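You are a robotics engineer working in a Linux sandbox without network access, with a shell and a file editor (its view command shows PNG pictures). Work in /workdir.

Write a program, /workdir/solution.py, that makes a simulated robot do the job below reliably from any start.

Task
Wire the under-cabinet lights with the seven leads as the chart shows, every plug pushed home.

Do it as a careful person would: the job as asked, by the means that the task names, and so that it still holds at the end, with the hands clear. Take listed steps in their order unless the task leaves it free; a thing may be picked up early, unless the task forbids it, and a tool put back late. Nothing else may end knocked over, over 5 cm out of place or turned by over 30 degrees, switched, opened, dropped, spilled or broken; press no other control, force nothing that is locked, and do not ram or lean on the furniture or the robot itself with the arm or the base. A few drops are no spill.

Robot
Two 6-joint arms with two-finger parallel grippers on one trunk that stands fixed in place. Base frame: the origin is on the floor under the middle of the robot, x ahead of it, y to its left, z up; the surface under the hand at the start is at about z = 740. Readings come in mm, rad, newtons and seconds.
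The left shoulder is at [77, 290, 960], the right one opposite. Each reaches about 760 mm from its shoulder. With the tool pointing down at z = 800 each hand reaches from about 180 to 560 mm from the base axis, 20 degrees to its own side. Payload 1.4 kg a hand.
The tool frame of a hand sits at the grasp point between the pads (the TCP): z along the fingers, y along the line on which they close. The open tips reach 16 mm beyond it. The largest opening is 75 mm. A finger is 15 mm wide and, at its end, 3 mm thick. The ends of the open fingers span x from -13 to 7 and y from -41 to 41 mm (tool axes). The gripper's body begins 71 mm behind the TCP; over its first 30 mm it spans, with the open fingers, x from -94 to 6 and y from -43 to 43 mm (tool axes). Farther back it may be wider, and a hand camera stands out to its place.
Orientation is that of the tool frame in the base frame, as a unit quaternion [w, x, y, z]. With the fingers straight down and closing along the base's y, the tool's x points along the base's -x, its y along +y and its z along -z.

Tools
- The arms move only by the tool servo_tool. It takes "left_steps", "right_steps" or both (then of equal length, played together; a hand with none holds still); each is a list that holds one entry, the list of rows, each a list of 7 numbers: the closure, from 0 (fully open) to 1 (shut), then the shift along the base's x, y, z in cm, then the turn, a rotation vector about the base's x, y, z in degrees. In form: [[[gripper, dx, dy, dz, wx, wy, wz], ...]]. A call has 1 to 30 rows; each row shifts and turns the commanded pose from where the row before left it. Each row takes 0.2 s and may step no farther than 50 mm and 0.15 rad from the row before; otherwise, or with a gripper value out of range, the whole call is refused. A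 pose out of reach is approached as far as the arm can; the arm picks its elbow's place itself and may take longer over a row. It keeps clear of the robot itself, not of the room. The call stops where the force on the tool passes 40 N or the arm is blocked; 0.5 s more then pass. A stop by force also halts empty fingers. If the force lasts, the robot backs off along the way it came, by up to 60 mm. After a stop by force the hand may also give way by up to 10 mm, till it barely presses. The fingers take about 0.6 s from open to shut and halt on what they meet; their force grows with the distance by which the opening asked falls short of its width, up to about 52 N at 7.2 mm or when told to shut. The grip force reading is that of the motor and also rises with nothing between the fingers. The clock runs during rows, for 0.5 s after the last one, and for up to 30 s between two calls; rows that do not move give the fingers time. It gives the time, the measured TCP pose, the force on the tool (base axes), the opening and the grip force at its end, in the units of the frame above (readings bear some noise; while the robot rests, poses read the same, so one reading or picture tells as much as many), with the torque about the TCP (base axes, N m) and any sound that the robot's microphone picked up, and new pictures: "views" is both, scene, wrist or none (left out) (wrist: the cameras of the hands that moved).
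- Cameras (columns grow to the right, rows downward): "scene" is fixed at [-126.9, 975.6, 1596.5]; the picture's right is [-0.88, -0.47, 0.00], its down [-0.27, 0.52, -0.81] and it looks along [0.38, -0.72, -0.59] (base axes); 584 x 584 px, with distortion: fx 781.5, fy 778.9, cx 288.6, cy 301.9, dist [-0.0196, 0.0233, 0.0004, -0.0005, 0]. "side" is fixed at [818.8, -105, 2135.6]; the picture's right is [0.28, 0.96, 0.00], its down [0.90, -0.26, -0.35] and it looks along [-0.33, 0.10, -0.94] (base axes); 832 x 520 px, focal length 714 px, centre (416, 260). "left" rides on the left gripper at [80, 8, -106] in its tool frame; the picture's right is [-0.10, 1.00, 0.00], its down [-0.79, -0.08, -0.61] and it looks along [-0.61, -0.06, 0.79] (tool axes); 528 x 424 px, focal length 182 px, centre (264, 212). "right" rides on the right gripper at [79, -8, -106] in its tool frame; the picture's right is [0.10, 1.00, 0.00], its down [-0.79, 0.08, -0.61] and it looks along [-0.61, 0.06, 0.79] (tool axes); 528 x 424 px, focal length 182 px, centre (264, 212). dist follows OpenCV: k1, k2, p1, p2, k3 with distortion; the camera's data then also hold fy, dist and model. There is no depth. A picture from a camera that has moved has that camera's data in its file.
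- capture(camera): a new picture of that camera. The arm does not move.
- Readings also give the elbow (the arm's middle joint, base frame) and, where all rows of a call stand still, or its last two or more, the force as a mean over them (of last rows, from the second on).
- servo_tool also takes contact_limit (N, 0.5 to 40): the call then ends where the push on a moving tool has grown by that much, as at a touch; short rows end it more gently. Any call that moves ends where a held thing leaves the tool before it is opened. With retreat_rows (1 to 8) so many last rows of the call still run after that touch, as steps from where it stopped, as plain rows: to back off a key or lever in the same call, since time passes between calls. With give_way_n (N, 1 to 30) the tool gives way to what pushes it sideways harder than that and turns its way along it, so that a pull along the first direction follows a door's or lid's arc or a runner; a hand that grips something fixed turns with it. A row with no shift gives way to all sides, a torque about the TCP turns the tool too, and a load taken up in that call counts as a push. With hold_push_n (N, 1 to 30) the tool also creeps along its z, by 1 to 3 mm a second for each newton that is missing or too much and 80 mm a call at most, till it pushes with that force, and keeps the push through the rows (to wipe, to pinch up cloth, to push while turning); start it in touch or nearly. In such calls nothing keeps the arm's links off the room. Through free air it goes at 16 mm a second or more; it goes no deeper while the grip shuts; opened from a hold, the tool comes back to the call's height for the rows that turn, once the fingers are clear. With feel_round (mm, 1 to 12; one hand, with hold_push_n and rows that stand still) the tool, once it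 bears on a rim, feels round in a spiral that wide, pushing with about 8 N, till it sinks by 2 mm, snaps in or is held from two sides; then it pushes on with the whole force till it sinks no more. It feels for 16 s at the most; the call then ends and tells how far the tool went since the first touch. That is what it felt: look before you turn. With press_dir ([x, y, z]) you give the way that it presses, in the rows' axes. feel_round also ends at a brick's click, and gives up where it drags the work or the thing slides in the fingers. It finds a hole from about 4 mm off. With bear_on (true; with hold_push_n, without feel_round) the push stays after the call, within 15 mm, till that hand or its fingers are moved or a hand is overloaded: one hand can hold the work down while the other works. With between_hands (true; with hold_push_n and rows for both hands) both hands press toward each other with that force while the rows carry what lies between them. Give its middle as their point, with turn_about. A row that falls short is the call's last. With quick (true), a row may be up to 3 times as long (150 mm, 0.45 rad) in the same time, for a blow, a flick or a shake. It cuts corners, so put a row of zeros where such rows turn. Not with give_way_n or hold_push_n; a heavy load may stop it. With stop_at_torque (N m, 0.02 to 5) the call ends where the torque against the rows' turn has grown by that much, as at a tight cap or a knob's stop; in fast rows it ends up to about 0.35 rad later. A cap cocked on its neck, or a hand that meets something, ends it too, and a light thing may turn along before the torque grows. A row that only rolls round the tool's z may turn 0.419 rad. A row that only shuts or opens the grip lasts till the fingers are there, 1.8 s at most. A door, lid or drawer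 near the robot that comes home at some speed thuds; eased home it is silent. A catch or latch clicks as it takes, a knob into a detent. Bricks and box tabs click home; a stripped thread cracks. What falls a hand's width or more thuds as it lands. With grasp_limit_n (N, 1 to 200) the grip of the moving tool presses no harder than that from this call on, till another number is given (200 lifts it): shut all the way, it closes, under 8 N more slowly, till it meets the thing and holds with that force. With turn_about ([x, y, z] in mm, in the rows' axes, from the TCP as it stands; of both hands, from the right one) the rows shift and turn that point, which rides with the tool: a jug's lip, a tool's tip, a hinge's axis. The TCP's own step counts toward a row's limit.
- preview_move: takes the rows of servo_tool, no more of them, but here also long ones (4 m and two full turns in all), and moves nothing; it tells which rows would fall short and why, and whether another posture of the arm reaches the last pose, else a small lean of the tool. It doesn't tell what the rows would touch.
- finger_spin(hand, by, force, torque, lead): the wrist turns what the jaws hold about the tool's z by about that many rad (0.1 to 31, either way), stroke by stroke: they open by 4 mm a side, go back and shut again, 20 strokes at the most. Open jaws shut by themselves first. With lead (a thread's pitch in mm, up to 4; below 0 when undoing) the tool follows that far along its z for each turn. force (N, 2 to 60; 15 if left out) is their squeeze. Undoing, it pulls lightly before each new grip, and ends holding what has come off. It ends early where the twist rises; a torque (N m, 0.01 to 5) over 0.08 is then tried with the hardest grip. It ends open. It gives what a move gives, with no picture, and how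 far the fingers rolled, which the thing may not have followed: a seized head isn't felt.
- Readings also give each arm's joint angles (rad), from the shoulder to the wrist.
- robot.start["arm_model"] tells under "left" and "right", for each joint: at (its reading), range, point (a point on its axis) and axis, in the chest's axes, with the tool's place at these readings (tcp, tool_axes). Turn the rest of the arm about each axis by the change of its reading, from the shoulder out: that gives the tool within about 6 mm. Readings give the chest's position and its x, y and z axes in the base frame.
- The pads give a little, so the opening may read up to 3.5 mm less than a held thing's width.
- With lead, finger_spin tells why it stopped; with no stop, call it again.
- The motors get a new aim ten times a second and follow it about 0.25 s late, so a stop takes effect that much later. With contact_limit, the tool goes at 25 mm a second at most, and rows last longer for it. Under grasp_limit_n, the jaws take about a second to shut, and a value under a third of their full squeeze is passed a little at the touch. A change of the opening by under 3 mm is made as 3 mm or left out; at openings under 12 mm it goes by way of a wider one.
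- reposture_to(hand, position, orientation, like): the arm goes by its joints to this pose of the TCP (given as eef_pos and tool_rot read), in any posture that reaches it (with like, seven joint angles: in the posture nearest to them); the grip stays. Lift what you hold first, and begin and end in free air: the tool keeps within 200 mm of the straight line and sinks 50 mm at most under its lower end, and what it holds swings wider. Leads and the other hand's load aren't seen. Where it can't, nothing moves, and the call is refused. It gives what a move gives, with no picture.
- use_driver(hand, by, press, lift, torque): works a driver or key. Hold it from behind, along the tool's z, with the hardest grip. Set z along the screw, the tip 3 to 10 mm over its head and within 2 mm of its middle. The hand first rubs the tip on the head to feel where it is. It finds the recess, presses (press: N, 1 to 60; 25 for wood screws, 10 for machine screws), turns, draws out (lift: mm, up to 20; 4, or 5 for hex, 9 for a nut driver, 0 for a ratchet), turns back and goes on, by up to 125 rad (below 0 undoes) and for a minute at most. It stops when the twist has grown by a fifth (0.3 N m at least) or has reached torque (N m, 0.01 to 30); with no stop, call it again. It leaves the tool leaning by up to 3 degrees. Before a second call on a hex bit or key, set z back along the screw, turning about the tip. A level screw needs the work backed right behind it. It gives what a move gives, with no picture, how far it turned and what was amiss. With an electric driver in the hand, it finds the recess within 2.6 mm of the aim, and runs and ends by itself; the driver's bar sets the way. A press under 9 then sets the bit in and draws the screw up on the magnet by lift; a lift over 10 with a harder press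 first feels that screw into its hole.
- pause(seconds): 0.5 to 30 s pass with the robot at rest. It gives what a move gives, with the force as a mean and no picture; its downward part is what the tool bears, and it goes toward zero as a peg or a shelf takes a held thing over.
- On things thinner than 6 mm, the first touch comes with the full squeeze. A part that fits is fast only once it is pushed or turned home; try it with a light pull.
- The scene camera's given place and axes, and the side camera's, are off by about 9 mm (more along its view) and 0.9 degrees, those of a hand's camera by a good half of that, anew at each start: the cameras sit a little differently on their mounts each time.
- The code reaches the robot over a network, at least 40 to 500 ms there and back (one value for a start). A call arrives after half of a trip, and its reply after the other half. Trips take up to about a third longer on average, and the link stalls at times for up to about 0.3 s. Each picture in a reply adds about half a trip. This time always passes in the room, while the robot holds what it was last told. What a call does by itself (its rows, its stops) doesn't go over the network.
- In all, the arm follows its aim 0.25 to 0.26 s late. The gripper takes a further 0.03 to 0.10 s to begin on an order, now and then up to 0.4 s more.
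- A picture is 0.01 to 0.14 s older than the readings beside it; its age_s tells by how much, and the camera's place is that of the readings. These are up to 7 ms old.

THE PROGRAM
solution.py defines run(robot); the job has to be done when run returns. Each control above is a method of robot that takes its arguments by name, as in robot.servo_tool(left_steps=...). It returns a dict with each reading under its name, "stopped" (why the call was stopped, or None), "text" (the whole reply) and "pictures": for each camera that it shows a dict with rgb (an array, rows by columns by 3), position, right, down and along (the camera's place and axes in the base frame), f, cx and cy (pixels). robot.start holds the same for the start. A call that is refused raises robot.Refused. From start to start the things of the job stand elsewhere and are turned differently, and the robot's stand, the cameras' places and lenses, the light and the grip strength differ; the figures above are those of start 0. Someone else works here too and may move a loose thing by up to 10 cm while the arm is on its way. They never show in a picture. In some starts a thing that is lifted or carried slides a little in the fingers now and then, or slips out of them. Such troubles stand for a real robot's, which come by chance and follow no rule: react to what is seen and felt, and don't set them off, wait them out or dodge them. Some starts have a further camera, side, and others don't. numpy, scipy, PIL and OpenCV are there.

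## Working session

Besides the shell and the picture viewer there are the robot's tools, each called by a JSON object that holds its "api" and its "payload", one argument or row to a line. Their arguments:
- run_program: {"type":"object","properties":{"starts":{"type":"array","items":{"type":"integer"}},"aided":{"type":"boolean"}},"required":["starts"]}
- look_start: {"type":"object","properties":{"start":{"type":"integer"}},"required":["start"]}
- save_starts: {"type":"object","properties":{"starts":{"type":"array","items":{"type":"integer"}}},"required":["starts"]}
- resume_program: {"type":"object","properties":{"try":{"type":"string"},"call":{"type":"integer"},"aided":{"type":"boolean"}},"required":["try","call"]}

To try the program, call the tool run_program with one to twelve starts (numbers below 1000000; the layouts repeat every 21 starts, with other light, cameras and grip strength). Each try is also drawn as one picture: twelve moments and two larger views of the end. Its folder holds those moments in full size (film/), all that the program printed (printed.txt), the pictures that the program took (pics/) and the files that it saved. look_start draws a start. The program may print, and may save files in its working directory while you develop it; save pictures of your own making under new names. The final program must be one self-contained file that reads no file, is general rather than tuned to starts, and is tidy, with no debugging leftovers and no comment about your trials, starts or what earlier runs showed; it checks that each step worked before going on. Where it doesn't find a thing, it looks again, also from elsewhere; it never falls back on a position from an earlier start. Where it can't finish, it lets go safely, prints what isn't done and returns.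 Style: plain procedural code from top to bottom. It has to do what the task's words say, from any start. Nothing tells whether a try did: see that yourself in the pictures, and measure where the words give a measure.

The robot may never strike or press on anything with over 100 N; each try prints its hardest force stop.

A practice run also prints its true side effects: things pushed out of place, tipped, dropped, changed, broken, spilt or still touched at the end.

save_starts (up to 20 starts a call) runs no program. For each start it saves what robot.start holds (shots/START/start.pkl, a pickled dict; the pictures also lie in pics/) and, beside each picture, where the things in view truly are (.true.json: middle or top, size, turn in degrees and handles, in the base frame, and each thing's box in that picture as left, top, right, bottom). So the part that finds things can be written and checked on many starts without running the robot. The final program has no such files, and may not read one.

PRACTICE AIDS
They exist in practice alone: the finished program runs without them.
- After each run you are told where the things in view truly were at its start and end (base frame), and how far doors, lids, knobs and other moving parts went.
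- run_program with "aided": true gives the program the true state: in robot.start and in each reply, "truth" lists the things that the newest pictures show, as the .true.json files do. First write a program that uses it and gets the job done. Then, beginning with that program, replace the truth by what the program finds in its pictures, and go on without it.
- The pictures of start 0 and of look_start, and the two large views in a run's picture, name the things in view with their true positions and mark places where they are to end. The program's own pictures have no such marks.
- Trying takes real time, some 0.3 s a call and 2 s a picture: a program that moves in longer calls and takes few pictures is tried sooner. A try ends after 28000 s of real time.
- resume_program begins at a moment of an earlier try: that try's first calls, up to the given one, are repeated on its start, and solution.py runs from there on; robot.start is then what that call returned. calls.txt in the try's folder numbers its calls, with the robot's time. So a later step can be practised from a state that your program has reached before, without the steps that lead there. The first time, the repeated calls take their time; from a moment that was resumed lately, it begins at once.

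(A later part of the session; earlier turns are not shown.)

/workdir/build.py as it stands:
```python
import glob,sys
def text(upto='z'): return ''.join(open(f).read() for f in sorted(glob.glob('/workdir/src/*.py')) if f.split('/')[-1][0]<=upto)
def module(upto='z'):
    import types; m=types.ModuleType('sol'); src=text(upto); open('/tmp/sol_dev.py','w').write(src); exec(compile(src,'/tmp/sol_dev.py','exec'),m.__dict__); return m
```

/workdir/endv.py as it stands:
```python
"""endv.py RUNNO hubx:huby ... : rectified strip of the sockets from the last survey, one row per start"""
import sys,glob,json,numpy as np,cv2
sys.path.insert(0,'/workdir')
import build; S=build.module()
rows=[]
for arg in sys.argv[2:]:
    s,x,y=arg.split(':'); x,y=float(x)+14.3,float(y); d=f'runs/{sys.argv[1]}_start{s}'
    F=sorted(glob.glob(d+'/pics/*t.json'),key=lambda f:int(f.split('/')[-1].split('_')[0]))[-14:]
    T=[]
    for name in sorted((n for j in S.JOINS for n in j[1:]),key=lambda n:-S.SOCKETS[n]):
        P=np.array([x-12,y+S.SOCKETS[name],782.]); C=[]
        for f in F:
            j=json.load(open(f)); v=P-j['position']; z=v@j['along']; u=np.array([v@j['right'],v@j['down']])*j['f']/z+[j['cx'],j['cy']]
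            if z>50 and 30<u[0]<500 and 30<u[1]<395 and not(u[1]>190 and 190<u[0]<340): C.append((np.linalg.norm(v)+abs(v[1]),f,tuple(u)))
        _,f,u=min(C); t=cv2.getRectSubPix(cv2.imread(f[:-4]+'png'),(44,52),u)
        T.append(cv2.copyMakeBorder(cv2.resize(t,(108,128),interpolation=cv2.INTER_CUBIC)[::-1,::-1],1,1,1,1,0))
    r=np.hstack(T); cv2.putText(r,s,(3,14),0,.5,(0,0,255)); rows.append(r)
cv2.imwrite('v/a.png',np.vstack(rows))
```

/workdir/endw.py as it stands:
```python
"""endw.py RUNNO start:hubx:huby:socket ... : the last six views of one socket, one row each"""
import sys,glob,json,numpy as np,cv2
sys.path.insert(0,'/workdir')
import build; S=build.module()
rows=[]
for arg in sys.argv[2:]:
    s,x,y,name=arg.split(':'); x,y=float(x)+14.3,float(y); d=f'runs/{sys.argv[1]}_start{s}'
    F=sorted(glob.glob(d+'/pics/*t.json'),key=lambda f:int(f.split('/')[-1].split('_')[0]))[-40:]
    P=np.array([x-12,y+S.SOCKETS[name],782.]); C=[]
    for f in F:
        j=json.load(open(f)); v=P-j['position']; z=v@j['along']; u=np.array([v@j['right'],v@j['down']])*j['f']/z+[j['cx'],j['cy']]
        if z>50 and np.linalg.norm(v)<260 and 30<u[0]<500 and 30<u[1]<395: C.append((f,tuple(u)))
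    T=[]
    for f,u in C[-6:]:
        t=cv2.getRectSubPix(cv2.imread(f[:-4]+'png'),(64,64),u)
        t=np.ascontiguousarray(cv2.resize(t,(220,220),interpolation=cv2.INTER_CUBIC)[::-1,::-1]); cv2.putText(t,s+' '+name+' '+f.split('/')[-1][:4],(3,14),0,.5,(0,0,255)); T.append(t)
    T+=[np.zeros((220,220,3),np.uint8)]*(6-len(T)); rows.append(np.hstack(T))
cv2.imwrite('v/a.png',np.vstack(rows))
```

View /workdir/v/a.png

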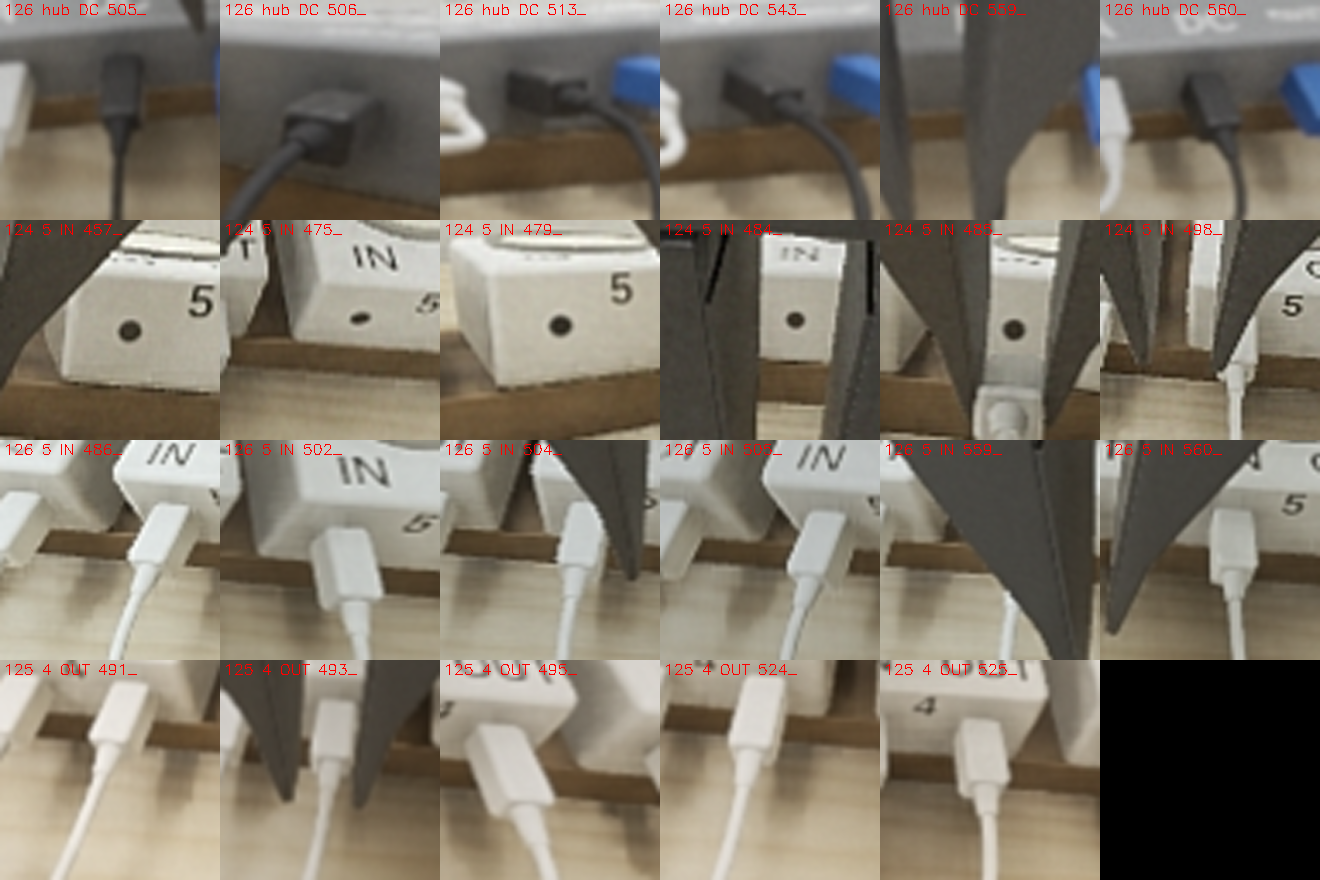

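View /workdir/runs/051_start126/film.png

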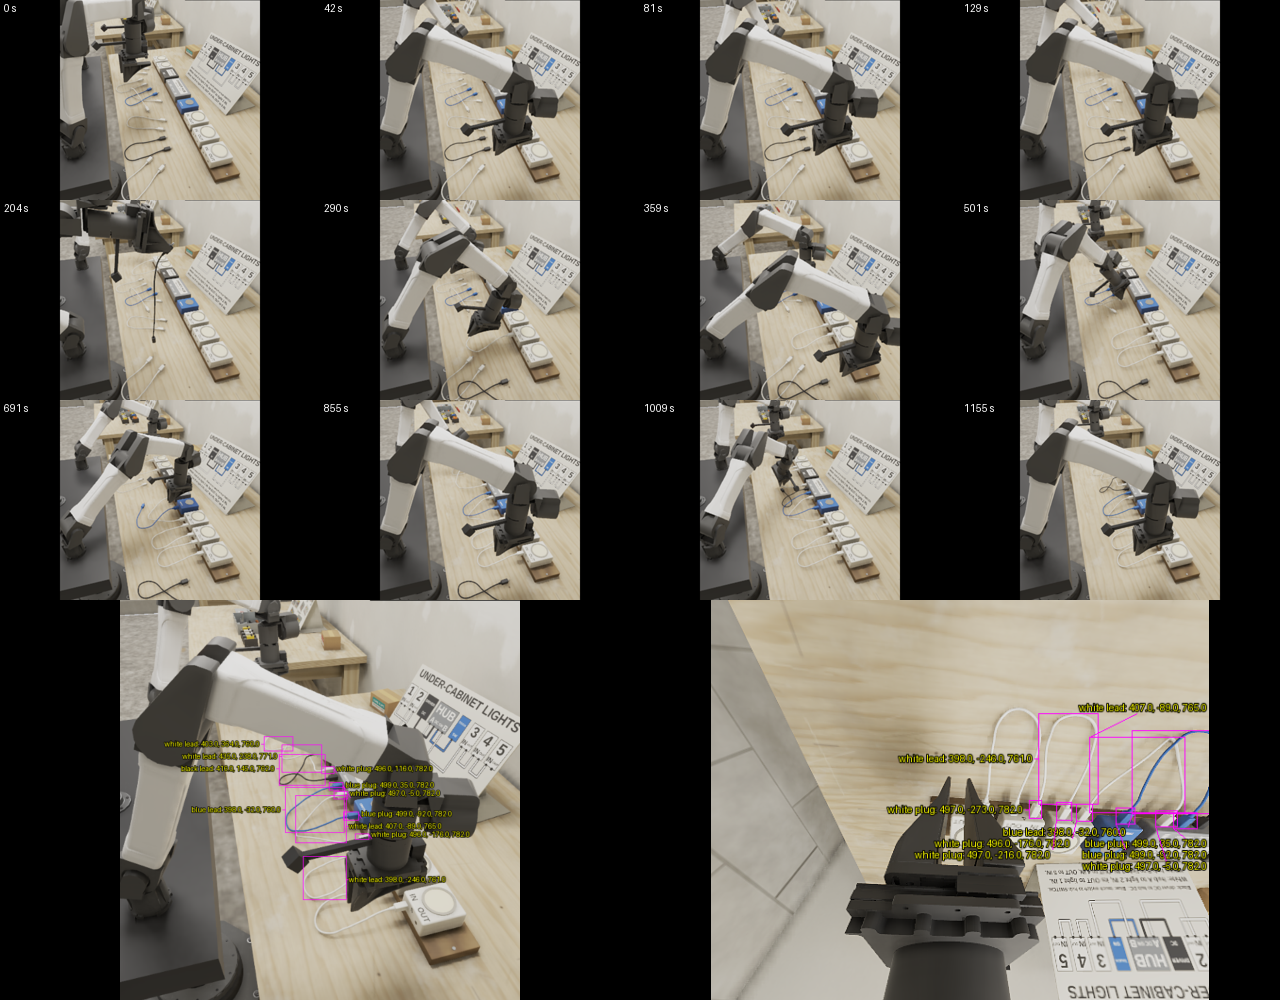

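```bash
cd /workdir && head -5 runs/051_start124/calls.txt | cut -c1-250; for s in 123 124 125 126 127 128 129 130 131 132; do f=runs/051_start$s/calls.txt; echo "$s snap $(grep -c snap $f) pop $(grep -c pop $f) thud $(grep -ci thud $f) stop $(grep -ci 'force' $f)"; done; tail -32 runs/051_start124/calls.txt | cut -c1-160; cmp solution.py runs/051_start124/solution.py && echo same; df -h /workdir | tail -1
```

```text
1 3.1 s servo_tool
2 6.8 s servo_tool
3 10.0 s servo_tool
4 13.3 s servo_tool
5 16.4 s servo_tool
123 snap 0 pop 0 thud 0 stop 0
124 snap 0 pop 0 thud 0 stop 0
125 snap 0 pop 0 thud 0 stop 0
126 snap 0 pop 0 thud 0 stop 0
127 snap 0 pop 0 thud 0 stop 0
128 snap 0 pop 0 thud 0 stop 0
129 snap 0 pop 0 thud 0 stop 0
130 snap 0 pop 0 thud 0 stop 0
131 snap 0 pop 0 thud 0 stop 0
132 snap 0 pop 0 thud 0 stop 0
416 1208.6 s servo_tool
417 1211.7 s servo_tool
418 1215.2 s servo_tool
419 1218.0 s servo_tool
420 1221.1 s servo_tool
421 1224.0 s servo_tool
422 1231.3 s servo_tool
423 1233.0 s servo_tool
424 1234.1 s servo_tool
425 1235.5 s servo_tool
426 1237.2 s servo_tool
427 1241.4 s servo_tool
428 1244.8 s servo_tool
429 1246.7 s servo_tool
430 1248.5 s servo_tool
431 1250.0 s servo_tool
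432 1251.4 s servo_tool
433 1253.1 s servo_tool
434 1256.4 s servo_tool
435 1260.5 s servo_tool
436 1262.2 s servo_tool
437 1263.3 s servo_tool
438 1264.6 s servo_tool
439 1265.7 s servo_tool
440 1270.7 s servo_tool
441 1273.5 s servo_tool
442 1276.7 s servo_tool
443 1280.1 s servo_tool
444 1283.0 s servo_tool
445 1286.4 s servo_tool
446 1289.6 s servo_tool
447 1295.5 s servo_tool
same
/dev/vda        252G   20G   62G  25% /
```

{"api": "run_program", "payload": {
  "starts": [133,134,135,136,137,138,139,161,141,142]
}}

```text
start 133: the program ran to its end; ended at 1289 s after 483 calls; force stops 0; side effects: none; picture: runs/052_start133/film.png
truly, at the start (base frame, mm): white lead middle [366.0, 392.0, 743.0]; white plug middle [436.0, 471.0, 747.0], turned -58.0 degrees; white plug middle [467.0, 419.0, 747.0], turned -58.0 degrees; white lead middle [278.0, 337.0, 745.0]; white plug middle [383.0, 337.0, 747.0], turned -107.0 degrees; white plug middle [366.0, 275.0, 747.0], turned -110.0 degrees; blue lead middle [340.0, 259.0, 743.0]; blue plug middle [446.0, 289.0, 747.0], turned -90.0 degrees; blue plug middle [446.0, 229.0, 747.0], turned -90.0 degrees; white lead middle [322.0, 17.0, 743.0]; white plug middle [400.0, 87.0, 747.0], turned -64.0 degrees; white plug middle [424.0, 32.0, 747.0], turned -67.0 degrees; white lead middle [275.0, -53.0, 746.0]; white plug middle [344.0, 35.0, 747.0], turned -50.0 degrees; white plug middle [368.0, -18.0, 747.0], turned -49.0 degrees; black lead middle [317.0, -84.0, 743.0]
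truly, at the end (base frame, mm): white lead middle [403.0, 413.0, 761.0]; white plug middle [497.0, 480.0, 782.0], turned -90.0 degrees; white plug middle [497.0, 343.0, 782.0], turned -90.0 degrees; white lead middle [413.0, 276.0, 760.0]; white plug middle [497.0, 383.0, 782.0], turned -89.0 degrees; white plug middle [497.0, 165.0, 782.0], turned -90.0 degrees; blue lead middle [398.0, 19.0, 760.0]; blue plug middle [499.0, 85.0, 781.0], turned -89.0 degrees; blue plug middle [499.0, -42.0, 782.0], turned -90.0 degrees; white lead middle [407.0, -38.0, 761.0]; white plug middle [497.0, 45.0, 782.0], turned -90.0 degrees; white plug middle [497.0, -126.0, 782.0], turned -90.0 degrees; white lead middle [398.0, -207.0, 766.0]; white plug middle [497.0, -166.0, 782.0], turned 42.0 degrees; white plug middle [497.0, -223.0, 782.0], turned -90.0 degrees; black lead middle [404.0, 186.0, 773.0]

start 134: the program ran to its end; ended at 1326 s after 543 calls; force stops 0; side effects: none; picture: runs/052_start134/film.png
truly, at the start (base frame, mm): white lead middle [348.0, 241.0, 743.0]; white plug middle [451.0, 249.0, 747.0], turned -102.0 degrees; white plug middle [439.0, 190.0, 747.0], turned -102.0 degrees; white lead middle [285.0, -24.0, 743.0]; white plug middle [367.0, 43.0, 747.0], turned -67.0 degrees; white plug middle [390.0, -12.0, 747.0], turned -67.0 degrees; blue lead middle [368.0, 12.0, 745.0]; blue plug middle [473.0, -12.0, 747.0], turned -116.0 degrees; blue plug middle [446.0, -66.0, 747.0], turned -116.0 degrees; white lead middle [370.0, -125.0, 743.0]; white plug middle [474.0, -120.0, 747.0], turned -104.0 degrees; white plug middle [459.0, -178.0, 747.0], turned -104.0 degrees; white lead middle [321.0, -249.0, 743.0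]; white plug middle [426.0, -232.0, 747.0], turned -98.0 degrees; white plug middle [417.0, -292.0, 747.0], turned -98.0 degrees; black lead middle [390.0, -437.0, 743.0]
truly, at the end (base frame, mm): white lead middle [453.0, 210.0, 760.0]; white plug middle [547.0, 280.0, 782.0], turned -90.0 degrees; white plug middle [547.0, 143.0, 782.0], turned -90.0 degrees; white lead middle [461.0, 73.0, 764.0]; white plug middle [547.0, 183.0, 782.0], turned -90.0 degrees; white plug middle [547.0, -35.0, 782.0], turned -91.0 degrees; blue lead middle [447.0, -177.0, 761.0]; blue plug middle [549.0, -115.0, 782.0], turned -90.0 degrees; blue plug middle [548.0, -242.0, 782.0], turned -90.0 degrees; white lead middle [457.0, -239.0, 761.0]; white plug middle [547.0, -155.0, 782.0], turned -90.0 degrees; white plug middle [547.0, -326.0, 782.0], turned -90.0 degrees; white lead middle [448.0, -397.0, 761.0]; white plug middle [547.0, -366.0, 782.0], turned -90.0 degrees; white plug middle [547.0, -423.0, 782.0], turned -90.0 degrees; black lead middle [462.0, -22.0, 765.0]

start 135: the program ran to its end; ended at 1210 s after 457 calls; force stops 0; side effects: none; picture: runs/052_start135/film.png
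truly, at the start (base frame, mm): white lead middle [357.0, 259.0, 743.0]; white plug middle [449.0, 308.0, 747.0], turned -79.0 degrees; white plug middle [460.0, 249.0, 747.0], turned -79.0 degrees; white lead middle [408.0, 102.0, 743.0]; white plug middle [495.0, 163.0, 747.0], turned -72.0 degrees; white plug middle [514.0, 106.0, 747.0], turned -71.0 degrees; blue lead middle [334.0, 32.0, 745.0]; blue plug middle [446.0, 30.0, 747.0], turned -106.0 degrees; blue plug middle [425.0, -28.0, 747.0], turned -108.0 degrees; white lead middle [399.0, -40.0, 743.0]; white plug middle [501.0, -15.0, 747.0], turned -93.0 degrees; white plug middle [497.0, -75.0, 747.0], turned -94.0 degrees; white lead middle [383.0, -302.0, 743.0]; white plug middle [458.0, -228.0, 747.0], turned -62.0 degrees; white plug middle [486.0, -281.0, 747.0], turned -62.0 degrees; black lead middle [296.0, -392.0, 744.0]
truly, at the end (base frame, mm): white lead middle [453.0, 260.0, 761.0]; white plug middle [547.0, 330.0, 782.0], turned -90.0 degrees; white plug middle [547.0, 193.0, 782.0], turned -90.0 degrees; white lead middle [462.0, 124.0, 761.0]; white plug middle [547.0, 233.0, 782.0], turned -89.0 degrees; white plug middle [547.0, 15.0, 782.0], turned -90.0 degrees; blue lead middle [454.0, -122.0, 774.0]; blue plug middle [549.0, -192.0, 782.0], turned -90.0 degrees; blue plug middle [549.0, -65.0, 782.0], turned 35.0 degrees; white lead middle [457.0, -191.0, 760.0]; white plug middle [547.0, -105.0, 782.0], turned -90.0 degrees; white plug middle [547.0, -276.0, 782.0], turned -90.0 degrees; white lead middle [448.0, -345.0, 761.0]; white plug middle [547.0, -316.0, 782.0], turned -90.0 degrees; white plug middle [547.0, -373.0, 782.0], turned -90.0 degrees; black lead middle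 [464.0, 44.0, 764.0]

start 136: the program ran to its end; ended at 1264 s after 531 calls; force stops 0; side effects: none; picture: runs/052_start136/film.png
truly, at the start (base frame, mm): white lead middle [315.0, 401.0, 743.0]; white plug middle [418.0, 384.0, 747.0], turned -116.0 degrees; white plug middle [391.0, 330.0, 747.0], turned -116.0 degrees; white lead middle [263.0, 252.0, 743.0]; white plug middle [366.0, 277.0, 747.0], turned -93.0 degrees; white plug middle [362.0, 217.0, 747.0], turned -93.0 degrees; blue lead middle [302.0, 176.0, 743.0]; blue plug middle [417.0, 168.0, 747.0], turned -124.0 degrees; blue plug middle [383.0, 118.0, 747.0], turned -124.0 degrees; white lead middle [279.0, -5.0, 743.0]; white plug middle [383.0, -1.0, 747.0], turned -105.0 degrees; white plug middle [368.0, -59.0, 747.0], turned -105.0 degrees; white lead middle [349.0, -83.0, 743.0]; white plug middle [457.0, -65.0, 747.0], turned -128.0 degrees; white plug middle [420.0, -112.0, 747.0], turned -128.0 degrees; black lead middle [259.0, -290.0, 743.0]
truly, at the end (base frame, mm): white lead middle [434.0, 236.0, 765.0]; white plug middle [497.0, 333.0, 782.0], turned -90.0 degrees; white plug middle [497.0, 115.0, 782.0], turned -91.0 degrees; white lead middle [418.0, 368.0, 764.0]; white plug middle [497.0, 293.0, 782.0], turned -90.0 degrees; white plug middle [496.0, 430.0, 782.0], turned -90.0 degrees; blue lead middle [399.0, -41.0, 761.0]; blue plug middle [499.0, 35.0, 782.0], turned -90.0 degrees; blue plug middle [499.0, -92.0, 782.0], turned -90.0 degrees; white lead middle [406.0, -88.0, 761.0]; white plug middle [497.0, -5.0, 782.0], turned -90.0 degrees; white plug middle [497.0, -176.0, 782.0], turned -90.0 degrees; white lead middle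 [420.0, -293.0, 767.0]; white plug middle [496.0, -217.0, 782.0], turned -88.0 degrees; white plug middle [497.0, -273.0, 782.0], turned -90.0 degrees; black lead middle [415.0, 145.0, 762.0]

start 137: the program ran to its end; ended at 1282 s after 467 calls; force stops 0; side effects: none; picture: runs/052_start137/film.png
truly, at the start (base frame, mm): white lead middle [303.0, 254.0, 743.0]; white plug middle [379.0, 325.0, 747.0], turned -64.0 degrees; white plug middle [406.0, 271.0, 747.0], turned -63.0 degrees; white lead middle [242.0, 177.0, 744.0]; white plug middle [345.0, 203.0, 747.0], turned -92.0 degrees; white plug middle [343.0, 146.0, 747.0], turned -92.0 degrees; blue lead middle [343.0, 123.0, 743.0]; blue plug middle [448.0, 157.0, 747.0], turned -88.0 degrees; blue plug middle [450.0, 97.0, 747.0], turned -88.0 degrees; white lead middle [266.0, -60.0, 743.0]; white plug middle [349.0, 3.0, 747.0], turned -68.0 degrees; white plug middle [370.0, -51.0, 747.0], turned -71.0 degrees; white lead middle [262.0, -106.0, 745.0]; white plug middle [369.0, -112.0, 747.0], turned -108.0 degrees; white plug middle [347.0, -168.0, 747.0], turned -110.0 degrees; black lead middle [356.0, -289.0, 743.0]
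truly, at the end (base frame, mm): white lead middle [403.0, 313.0, 761.0]; white plug middle [497.0, 380.0, 782.0], turned -90.0 degrees; white plug middle [497.0, 243.0, 782.0], turned -90.0 degrees; white lead middle [412.0, 177.0, 762.0]; white plug middle [497.0, 283.0, 782.0], turned -89.0 degrees; white plug middle [497.0, 65.0, 782.0], turned -90.0 degrees; blue lead middle [398.0, -80.0, 760.0]; blue plug middle [499.0, -15.0, 782.0], turned -90.0 degrees; blue plug middle [499.0, -142.0, 782.0], turned -90.0 degrees; white lead middle [406.0, -141.0, 761.0]; white plug middle [497.0, -55.0, 782.0], turned -90.0 degrees; white plug middle [497.0, -226.0, 782.0], turned -90.0 degrees; white lead middle [398.0, -297.0, 762.0]; white plug middle [497.0, -266.0, 782.0], turned -90.0 degrees; white plug middle [497.0, -323.0, 782.0], turned -90.0 degrees; black lead middle [398.0, 88.0, 761.0]

start 138: the program ran to its end; ended at 1276 s after 539 calls; force stops 0; side effects: none; picture: runs/052_start138/film.png
truly, at the start (base frame, mm): white lead middle [357.0, 372.0, 743.0]; white plug middle [450.0, 419.0, 747.0], turned -80.0 degrees; white plug middle [461.0, 360.0, 747.0], turned -80.0 degrees; white lead middle [290.0, 169.0, 743.0]; white plug middle [376.0, 231.0, 747.0], turned -70.0 degrees; white plug middle [396.0, 175.0, 747.0], turned -70.0 degrees; blue lead middle [334.0, 47.0, 743.0]; blue plug middle [440.0, 76.0, 747.0], turned -91.0 degrees; blue plug middle [439.0, 16.0, 747.0], turned -91.0 degrees; white lead middle [343.0, -45.0, 743.0]; white plug middle [442.0, -14.0, 747.0], turned -90.0 degrees; white plug middle [443.0, -74.0, 747.0], turned -90.0 degrees; white lead middle [309.0, -186.0, 743.0]; white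 plug middle [411.0, -157.0, 747.0], turned -91.0 degrees; white plug middle [410.0, -217.0, 747.0], turned -91.0 degrees; black lead middle [287.0, -356.0, 744.0]
truly, at the end (base frame, mm): white lead middle [402.0, 310.0, 761.0]; white plug middle [496.0, 380.0, 782.0], turned -90.0 degrees; white plug middle [497.0, 243.0, 782.0], turned -90.0 degrees; white lead middle [413.0, 178.0, 759.0]; white plug middle [497.0, 283.0, 782.0], turned -89.0 degrees; white plug middle [496.0, 65.0, 781.0], turned -90.0 degrees; blue lead middle [398.0, -80.0, 761.0]; blue plug middle [499.0, -15.0, 782.0], turned -90.0 degrees; blue plug middle [499.0, -142.0, 782.0], turned -90.0 degrees; white lead middle [406.0, -138.0, 761.0]; white plug middle [497.0, -55.0, 782.0], turned -90.0 degrees; white plug middle [497.0, -226.0, 782.0], turned -90.0 degrees; white lead middle [398.0, -297.0, 762.0]; white plug middle [497.0, -266.0, 782.0], turned -90.0 degrees; white plug middle [497.0, -323.0, 782.0], turned -90.0 degrees; black lead middle [405.0, 92.0, 775.0]

start 139: the program ran to its end; ended at 1419 s after 479 calls; force stops 0; side effects: none; picture: runs/052_start139/film.png
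truly, at the start (base frame, mm): white lead middle [297.0, 243.0, 743.0]; white plug middle [391.0, 289.0, 747.0], turned -80.0 degrees; white plug middle [400.0, 230.0, 747.0], turned -80.0 degrees; white lead middle [238.0, 79.0, 743.0]; white plug middle [336.0, 119.0, 747.0], turned -85.0 degrees; white plug middle [342.0, 59.0, 747.0], turned -85.0 degrees; blue lead middle [343.0, -19.0, 743.0]; blue plug middle [452.0, -7.0, 747.0], turned -100.0 degrees; blue plug middle [442.0, -67.0, 747.0], turned -100.0 degrees; white lead middle [347.0, -148.0, 743.0]; white plug middle [449.0, -123.0, 747.0], turned -93.0 degrees; white plug middle [446.0, -183.0, 747.0], turned -93.0 degrees; white lead middle [284.0, -259.0, 743.0]; white plug middle [377.0, -208.0, 747.0], turned -78.0 degrees; white plug middle [389.0, -267.0, 747.0], turned -78.0 degrees; black lead middle [366.0, -364.0, 743.0]
truly, at the end (base frame, mm): white lead middle [415.0, 72.0, 761.0]; white plug middle [497.0, 183.0, 782.0], turned -90.0 degrees; white plug middle [497.0, -35.0, 782.0], turned -90.0 degrees; white lead middle [406.0, 217.0, 774.0]; white plug middle [497.0, 143.0, 782.0], turned -90.0 degrees; white plug middle [496.0, 280.0, 781.0], turned 4.0 degrees; blue lead middle [398.0, -180.0, 761.0]; blue plug middle [499.0, -115.0, 782.0], turned -90.0 degrees; blue plug middle [499.0, -242.0, 782.0], turned -90.0 degrees; white lead middle [406.0, -239.0, 761.0]; white plug middle [497.0, -155.0, 782.0], turned -89.0 degrees; white plug middle [497.0, -326.0, 782.0], turned -90.0 degrees; white lead middle [398.0, -399.0, 761.0]; white plug middle [497.0, -366.0, 782.0], turned -90.0 degrees; white plug middle [497.0, -423.0, 782.0], turned -90.0 degrees; black lead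 middle [398.0, -7.0, 761.0]

start 161: the program ran to its end; ended at 1414 s after 603 calls; force stops 0; side effects: none; picture: runs/052_start161/film.png
truly, at the start (base frame, mm): white lead middle [321.0, 316.0, 743.0]; white plug middle [408.0, 373.0, 747.0], turned -74.0 degrees; white plug middle [425.0, 315.0, 747.0], turned -74.0 degrees; white lead middle [307.0, 205.0, 743.0]; white plug middle [395.0, 265.0, 747.0], turned -72.0 degrees; white plug middle [412.0, 207.0, 747.0], turned -72.0 degrees; blue lead middle [294.0, 111.0, 744.0]; blue plug middle [403.0, 146.0, 747.0], turned -84.0 degrees; blue plug middle [393.0, 101.0, 747.0], turned -79.0 degrees; white lead middle [325.0, 40.0, 744.0]; white plug middle [430.0, 32.0, 747.0], turned -109.0 degrees; white plug middle [406.0, -24.0, 747.0], turned -111.0 degrees; white lead middle [308.0, -45.0, 743.0]; white plug middle [410.0, -75.0, 747.0], turned -124.0 degrees; white plug middle [377.0, -125.0, 747.0], turned -124.0 degrees; black lead middle [317.0, -223.0, 743.0]
truly, at the end (base frame, mm): white lead middle [403.0, 362.0, 760.0]; white plug middle [497.0, 430.0, 782.0], turned -90.0 degrees; white plug middle [497.0, 293.0, 782.0], turned -90.0 degrees; white lead middle [412.0, 224.0, 761.0]; white plug middle [497.0, 333.0, 782.0], turned -89.0 degrees; white plug middle [497.0, 115.0, 782.0], turned -91.0 degrees; blue lead middle [400.0, -40.0, 761.0]; blue plug middle [499.0, 35.0, 782.0], turned -90.0 degrees; blue plug middle [499.0, -92.0, 782.0], turned -90.0 degrees; white lead middle [410.0, -75.0, 771.0]; white plug middle [497.0, -5.0, 782.0], turned -90.0 degrees; white plug middle [497.0, -176.0, 782.0], turned -91.0 degrees; white lead middle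 [398.0, -247.0, 761.0]; white plug middle [497.0, -216.0, 782.0], turned -89.0 degrees; white plug middle [497.0, -273.0, 782.0], turned -90.0 degrees; black lead middle [414.0, 180.0, 770.0]

start 141: the program ran to its end; ended at 1407 s after 528 calls; force stops 1, the hardest at 40 N; side effects: none; picture: runs/052_start141/film.png
truly, at the start (base frame, mm): white lead middle [307.0, 315.0, 743.0]; white plug middle [404.0, 352.0, 747.0], turned -86.0 degrees; white plug middle [408.0, 292.0, 747.0], turned -86.0 degrees; white lead middle [393.0, 129.0, 744.0]; white plug middle [454.0, 216.0, 747.0], turned -52.0 degrees; white plug middle [491.0, 169.0, 747.0], turned -52.0 degrees; blue lead middle [350.0, 102.0, 743.0]; blue plug middle [459.0, 93.0, 747.0], turned -109.0 degrees; blue plug middle [440.0, 36.0, 747.0], turned -109.0 degrees; white lead middle [375.0, -115.0, 743.0]; white plug middle [450.0, -43.0, 747.0], turned -63.0 degrees; white plug middle [477.0, -96.0, 747.0], turned -63.0 degrees; white lead middle [393.0, -184.0, 744.0]; white plug middle [490.0, -141.0, 747.0], turned -81.0 degrees; white plug middle [499.0, -201.0, 747.0], turned -81.0 degrees; black lead middle [294.0, -263.0, 743.0]
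truly, at the end (base frame, mm): white lead middle [465.0, 171.0, 763.0]; white plug middle [547.0, 283.0, 782.0], turned -89.0 degrees; white plug middle [547.0, 65.0, 782.0], turned -91.0 degrees; white lead middle [463.0, 306.0, 762.0]; white plug middle [547.0, 243.0, 782.0], turned -90.0 degrees; white plug middle [547.0, 380.0, 782.0], turned -90.0 degrees; blue lead middle [464.0, -81.0, 765.0]; blue plug middle [549.0, -15.0, 782.0], turned 90.0 degrees; blue plug middle [549.0, -142.0, 782.0], turned 90.0 degrees; white lead middle [456.0, -149.0, 767.0]; white plug middle [546.0, -55.0, 782.0], turned -89.0 degrees; white plug middle [547.0, -226.0, 782.0], turned -90.0 degrees; white lead middle [448.0, -293.0, 762.0]; white plug middle [547.0, -266.0, 782.0], turned -90.0 degrees; white plug middle [547.0, -323.0, 782.0], turned -90.0 degrees; black lead middle [448.0, 89.0, 760.0]

start 142: the program ran to its end; ended at 1163 s after 463 calls; force stops 0; side effects: none; picture: runs/052_start142/film.png
truly, at the start (base frame, mm): white lead middle [391.0, 361.0, 743.0]; white plug middle [453.0, 445.0, 747.0], turned -53.0 degrees; white plug middle [489.0, 397.0, 747.0], turned -53.0 degrees; white lead middle [376.0, 183.0, 743.0]; white plug middle [452.0, 254.0, 747.0], turned -58.0 degrees; white plug middle [483.0, 203.0, 747.0], turned -58.0 degrees; blue lead middle [332.0, 73.0, 743.0]; blue plug middle [409.0, 152.0, 747.0], turned -60.0 degrees; blue plug middle [438.0, 100.0, 747.0], turned -60.0 degrees; white lead middle [418.0, -12.0, 743.0]; white plug middle [520.0, 10.0, 747.0], turned -94.0 degrees; white plug middle [515.0, -50.0, 747.0], turned -95.0 degrees; white lead middle [281.0, -29.0, 743.0]; white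 plug middle [382.0, 4.0, 747.0], turned -88.0 degrees; white plug middle [384.0, -56.0, 747.0], turned -89.0 degrees; black lead middle [410.0, -231.0, 743.0]
truly, at the end (base frame, mm): white lead middle [453.0, 360.0, 761.0]; white plug middle [547.0, 430.0, 782.0], turned -90.0 degrees; white plug middle [547.0, 293.0, 782.0], turned -90.0 degrees; white lead middle [461.0, 226.0, 765.0]; white plug middle [547.0, 333.0, 782.0], turned -90.0 degrees; white plug middle [546.0, 115.0, 782.0], turned -91.0 degrees; blue lead middle [448.0, -32.0, 760.0]; blue plug middle [549.0, 35.0, 781.0], turned -90.0 degrees; blue plug middle [549.0, -92.0, 782.0], turned -90.0 degrees; white lead middle [456.0, -91.0, 760.0]; white plug middle [547.0, -5.0, 782.0], turned -90.0 degrees; white plug middle [547.0, -176.0, 782.0], turned -90.0 degrees; white lead middle [448.0, -248.0, 761.0]; white plug middle [547.0, -216.0, 782.0], turned -90.0 degrees; white plug middle [547.0, -273.0, 782.0], turned -90.0 degrees; black lead middle [448.0, 143.0, 761.0]
```

```bash
cd /workdir; cmp solution.py sol_050.py && cmp solution.py runs/052_start142/solution.py && echo same; for s in 133 134 135 136 137 138 139 161 141 142; do echo "== $s: $(head -5 runs/052_start$s/printed.txt)"; done; python endv.py 052 133:497:105 134:547:-95 135:547:-45 136:497:55 137:497:5 138:497:5 139:497:-95 161:497:55 141:547:5 142:547:55
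```

```text
same
== 133: 
== 134: 
== 135: 
== 136: 
== 137: 
== 138: 
== 139: 
== 161: 
== 141: 
== 142: 
```

View /workdir/v/a.png

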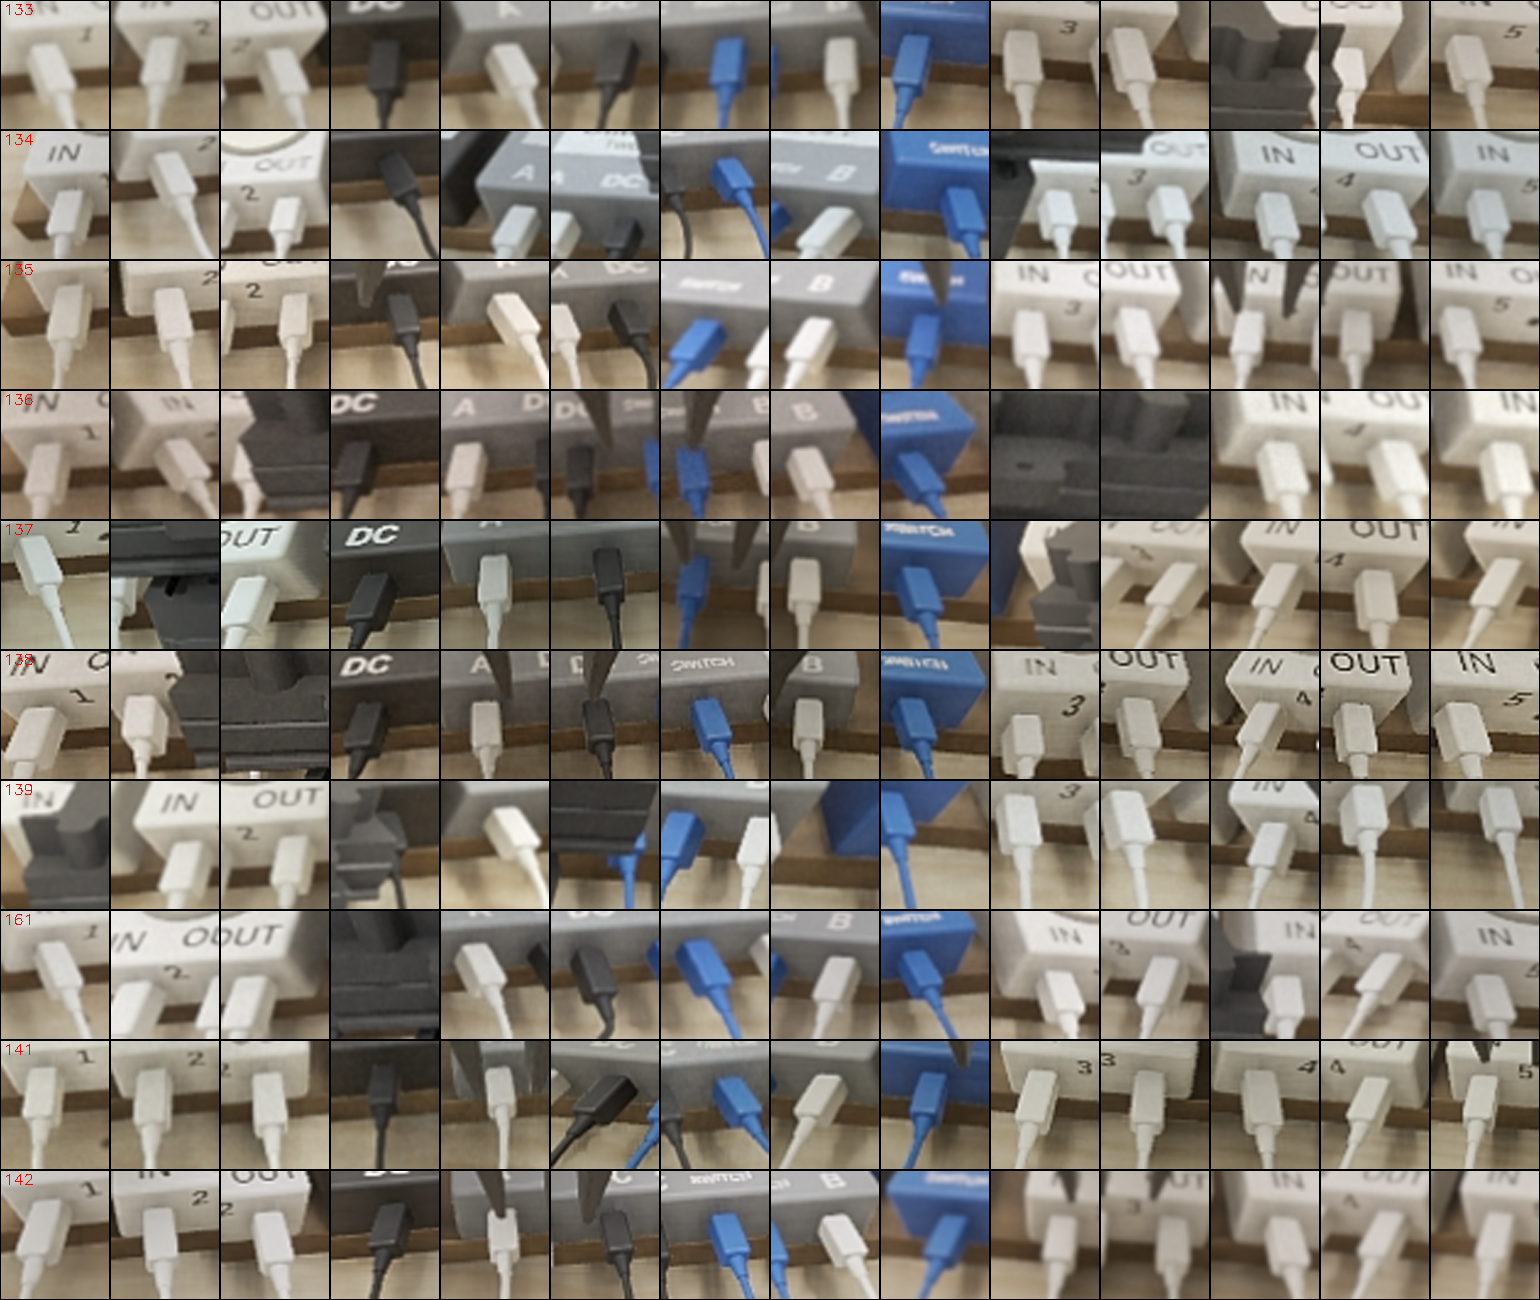

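```bash
cd /workdir && python endw.py 052 "139:497:-95:hub DC" "139:497:-95:driver DC" "161:497:55:driver DC" "134:547:-95:hub DC" "141:547:5:touch switch"
```

```text
(no output)
```

View /workdir/v/a.png

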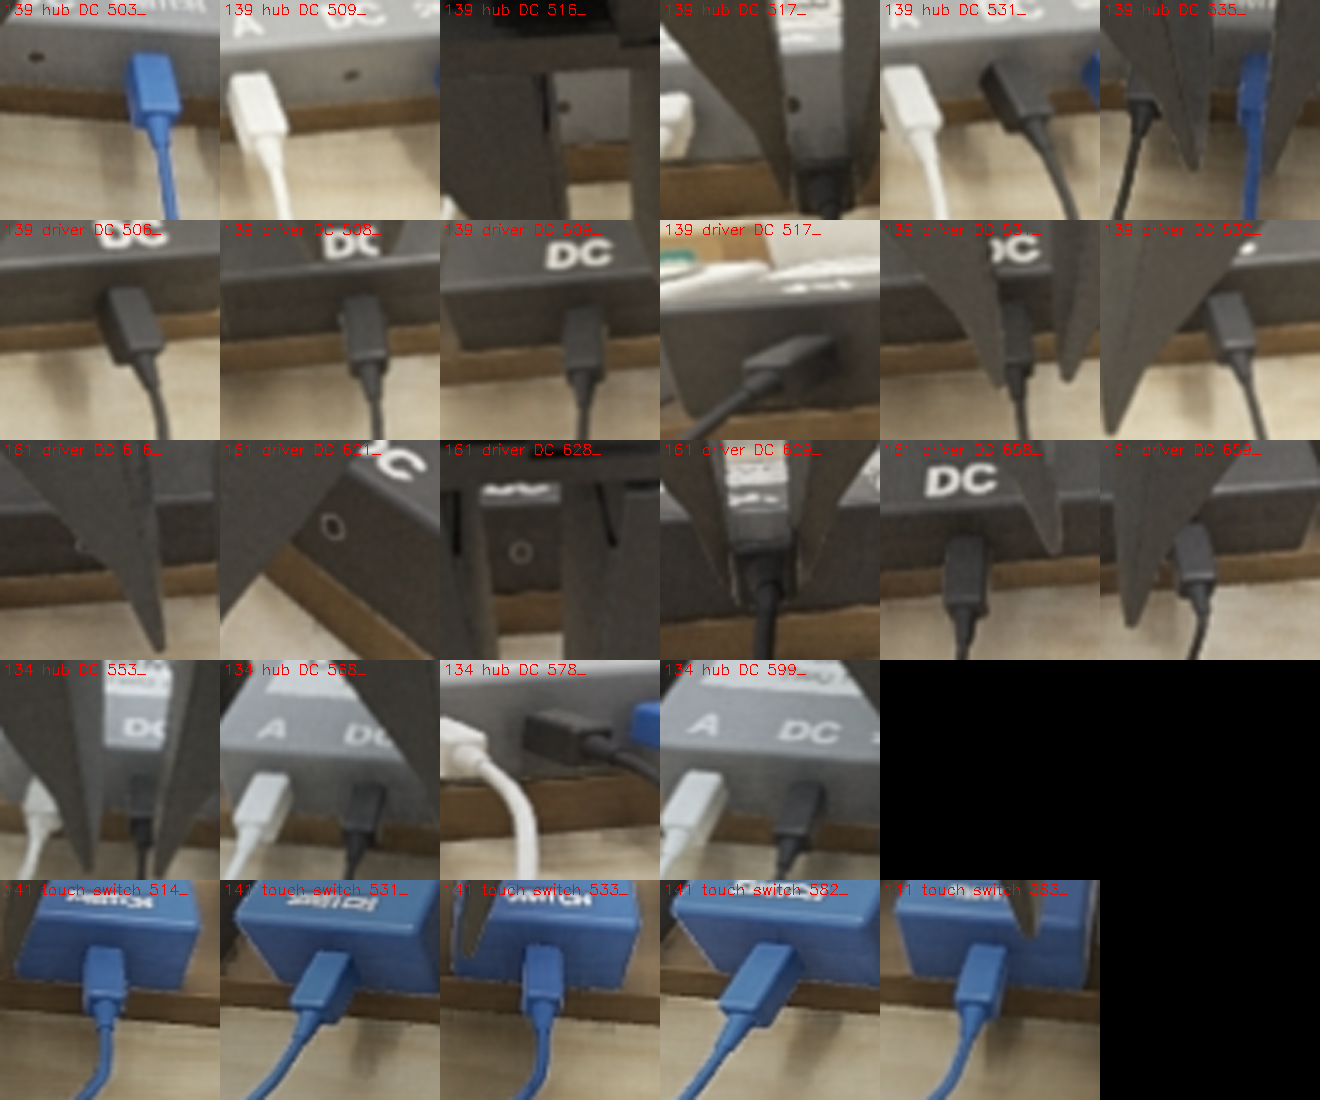

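```bash
cd /workdir && grep -nE "^import|^from|open\(|pickle|truth|print\(|imwrite|TODO|debug|trial|start [0-9]|run [0-9]" solution.py; sed -n 1,60p solution.py; echo ...; tail -130 solution.py
```

```text
6:from collections import Counter
8:import cv2
9:import numpy as np
10:from scipy.spatial.transform import Rotation
1812:        print("Not done: the batten with the lights wasn't found; no lead is plugged in.")
1818:            print(f"Not done: the {colour} lead from {first} to {second}.")
"""Wires the under-cabinet lights as the chart shows.

All places are in the batten's frame, in mm: x = 0 on the faces that bear the sockets,
y = 0 at the middle of the hub, z = 0 on the table. Poses are 4 x 4 matrices.
"""
from collections import Counter

import cv2
import numpy as np
from scipy.spatial.transform import Rotation

HANDS = ("left", "right")
SIDE = {"left": 1.0, "right": -1.0}
ARM = {}

# The units on the batten: middle (y), half width, colour.
UNITS = [(354.9, 38.3, "light"), (258.0, 38.3, "light"), (152.1, 53.7, "driver"), (0.0, 83.0, "hub"),
         (-147.0, 33.4, "switch"), (-251.0, 38.3, "light"), (-347.8, 38.3, "light"), (-444.6, 38.3, "light")]
SOCKETS = {"1 IN": 374.9, "1 OUT": 334.9, "2 IN": 278.0, "2 OUT": 238.0, "driver DC": 152.1,
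           "hub A": 60.0, "hub DC": 20.0, "hub SWITCH": -20.0, "hub B": -60.0, "touch switch": -147.0,
           "3 IN": -231.0, "3 OUT": -271.0, "4 IN": -327.8, "4 OUT": -367.8, "5 IN": -424.6, "5 OUT": -464.6}
SOCKET_Z = 41.0
# The chart: a lead's colour, its socket on the left and its socket on the right.
JOINS = [("white", "1 IN", "2 OUT"), ("white", "2 IN", "hub A"), ("black", "driver DC", "hub DC"),
         ("blue", "hub SWITCH", "touch switch"), ("white", "hub B", "3 IN"), ("white", "3 OUT", "4 IN"),
         ("white", "4 OUT", "5 IN")]
TINT = {"light": (200, 198, 192), "hub": (135, 137, 140), "driver": (58, 56, 54), "switch": (50, 100, 175),
        "batten": (115, 85, 55), "table": (205, 190, 160), "label": (230, 230, 230),
        "steel": (160, 158, 150), "lens": (225, 222, 200)}
FOCAL = 181.8
CENTRE = np.array([263.5, 211.5])
CORNER = np.array([527, 423])
FINGER_END = 2.5


# ---------------------------------------------------------------- poses

def pose(place=(0, 0, 0), axes=None):
    matrix = np.eye(4)
    matrix[:3, 3] = place
    if axes is not None:
        matrix[:3, :3] = axes
    return matrix


def spin(vector):
    return cv2.Rodrigues(np.asarray(vector, float))[0]


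def spin_of(axes):
    return Rotation.from_matrix(axes).as_rotvec()


def heading_axes(yaw, pitch=0.0, roll=0.0):
    """Axes whose x is turned by yaw and raised by pitch (degrees)."""
    return Rotation.from_euler("ZYX", [yaw, -pitch, roll], degrees=True).as_matrix()


def hand_pose(place, yaw, tilt):
    """Fingertips at this place, pointing down and leaning forward by tilt."""
...
    if way is None:
        return False
    hand, grip = way
    if not (take_back if plug["socket"] else take_up)(robot, hand, plug, grip):
        note_failure(plug["pose"])
        return True
    if job["lift"] and not grip["flip"]:
        landing, path = landing_for(job, way, (-85, SOCKETS[socket]) if place is None else place[:2, 3], job["others"])
        if path and lift_out(robot, hand, path, job["threaded"]):
            job["partner"]["pose"] = landing
            job["balls"] = np.vstack([job["others"], obstacles([], [job["partner"]])])
        elif path:
            note_failure(plug["pose"], 2.5)
            place = plug["pose"]
    if place is None and plug_in(robot, hand, plug["colour"], socket):
        TAKEN[socket] = plug["colour"]
        plug.update(seated_plug(socket))
    elif holds_plug(hand):
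        if place is None:
            place = resting_place(job, [way], job["balls"])[1]
        else:
            DETOURS[socket] += 1
        plug["pose"] = plug["pose"] if place is None else place
        lay_down(robot, hand, plug["pose"])
    let_go(robot, hand)
    return True


def cable_grips(scene, plug):
    """Places near its free end to take this plug's cable, the best first, and what lies about apart from it."""
    whole, seated = CABLE_LENGTH[plug["colour"]], bool(plug["socket"])
    first, last = (int(length / STRIDE) for length in ((whole - 150, whole - 45) if seated else (18, 150)))
    path = path_to(search_cable(cable_costs(scene["volume"], plug["colour"]), plug["pose"], last + 1), 0)
    balls = obstacles(scene["leads"], without(scene["plugs"], plug))
    own = np.linalg.norm(balls[:, None, :2] - cable_points(path)[:, :2], axis=2).min(1) < 3.5
    balls, grips = balls[~own | (balls[:, 3] > 2)], []
    for index in range(first, last + 1):
        heading = yaw_of((path[index + 1] - path[index - 1]) * (1 if seated else -1))
        spot, free = {"pose": pose(path[index], heading_axes(heading))}, abs(whole * seated - index * STRIDE)
        for tilt, flip in ((15, 0), (0, 0), (0, 180), (15, 180)) if path[index, 0] > TABLE_EDGE + 10 else ():
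            grip = {"tilt": tilt, "flip": flip, "shift": 0, "height": 5, "gap": 20, "free": free, "heading": heading}
            grip["worth"] = room_for(spot["pose"], grip, balls) - 0.03 * free - 0.01 * flip - 4 * failures_at(spot) \
                - 0.1 * path[index, 2]
            grips += [dict(grip, hand=hand, target=grip_pose(spot["pose"], grip)) for hand in HANDS]
    return sorted(grips, key=lambda grip: -grip["worth"]), balls


def drawing_path(grip, seat, balls):
    """Fingertip poses that lift a cable and bring it down on the way to the table's edge, so that its free plug
    trails into the open. They don't tug at a plug that is in its seat. None if there are none."""
    hand, target, free = grip["hand"], grip["target"], grip["free"]
    aim = SOCKETS[dict(half_done())[seat]] if seat else target[1, 3]
    yaw, height = yaw_and_tilt(hand, target)[0], min(70 + free, 150)
    for y in sorted(aim + np.arange(-80, 81, 20), key=lambda y: 0.05 * abs(y - aim) - clearance(balls, [-110, y])):
        places = np.array([(min(target[0, 3], -60), target[1, 3], height), (-110, y, height),
                           (max(-140 - free, -255), y, 14)])
        if seat:
            tail, reach = carry_points(seated_plug(seat)["pose"], TAIL), CABLE_LENGTH[TAKEN[seat]] - free - 25
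            places = tail + (places - tail) * np.minimum(1, reach / np.linalg.norm(places - tail, axis=1, keepdims=True))
        for turn in (grip["heading"], grip["heading"] / 2, 0):
            stages = [within_reach(hand, place, yaw - part * turn, 10) for place, part in zip(places, (0, 1, 1))]
            if all(stage is not None and reachable(hand, stage) for stage in stages):
                return stages
    return None


def draw_out(robot, scene, plug, seat):
    """Takes this plug's cable by a free stretch, to bring a plug that can't be seen or gripped into the open.
    A lead with no plug in a seat is set aside if there is room. False if there is no way to begin."""
    grips, balls = cable_grips(scene, plug)
    for grip in grips:
        hand, target = grip["hand"], grip["target"]
        stages = reachable(hand, target) and drawing_path(grip, seat, balls)
        if stages:
            note_failure(target)
            siding = not seat and siding_for(hand, plug["colour"], 15, balls)
            if hover(robot, hand, target, 20)["arrived"] and close_at(robot, hand, target) and 1 < ARM[hand]["gap"] < 8:
                if siding:
                    lift_out(robot, hand, siding[2] + [hand_pose([-190, siding[0][1, 3], 14], 0, 0)])
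                else:
                    move(robot, hand, shifted(target, z=40), *stages, pace=18, contact_limit=22)
            let_go(robot, hand)
            return True
    return False


def do_next_job(robot, scene, idle):
    """Does the most promising job that can be begun, and tells whether there was one. If there was none
    the last time either, a lead is shifted by its cable."""
    for grip in FAILED_GRIPS:
        grip["weight"] *= 0.85
    jobs = open_jobs(scene)
    stuck = [(job["plug"], job["partner"]["socket"]) for job in jobs if not job["plug"]["socket"]]
    stuck += [(seated_plug(seat), seat) for seat, _ in half_done()]
    return any(work_on(robot, job) for job in jobs) or (idle and any(draw_out(robot, scene, *end) for end in stuck))


def wire_up(robot):
    """Looks over the table and does the next job, till all plugs are home or nothing helps any more; gives the
    sockets whose plugs are. Where a plug newly seems short of home, it looks again first."""
    views, leads, short, idle, most, latest = [], [], set(), False, 0, 0
    for turn in range(100):
        views = views[:14] if idle else []
        views = survey(robot, turn) + views
        scene = read_scene(views, leads)
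        leads, confirmed, short = scene["leads"], short >= set(scene["short"]), set(scene["short"])
        home = set(TAKEN) - short
        if len(home) > most:
            most, latest = len(home), turn
        if len(home) == 2 * len(JOINS) or turn > latest + 20:
            break
        if confirmed:
            scene["brushing"] = 4.0 * (turn > latest + 5)
            idle = not do_next_job(robot, scene, idle)
        del scene  # It is large, so it goes before the next one is made.
    return home


def run(robot):
    set_up_arms(robot.start)
    for record in (TAKEN, MISSES, FAILED_GRIPS, DETOURS):
        record.clear()
    if not find_batten(robot):
        print("Not done: the batten with the lights wasn't found; no lead is plugged in.")
        return
    home = wire_up(robot)
    travel(robot, {hand: parking(hand) for hand in HANDS})
    for colour, first, second in JOINS:
        if first not in home or second not in home:
            print(f"Not done: the {colour} lead from {first} to {second}.")
```

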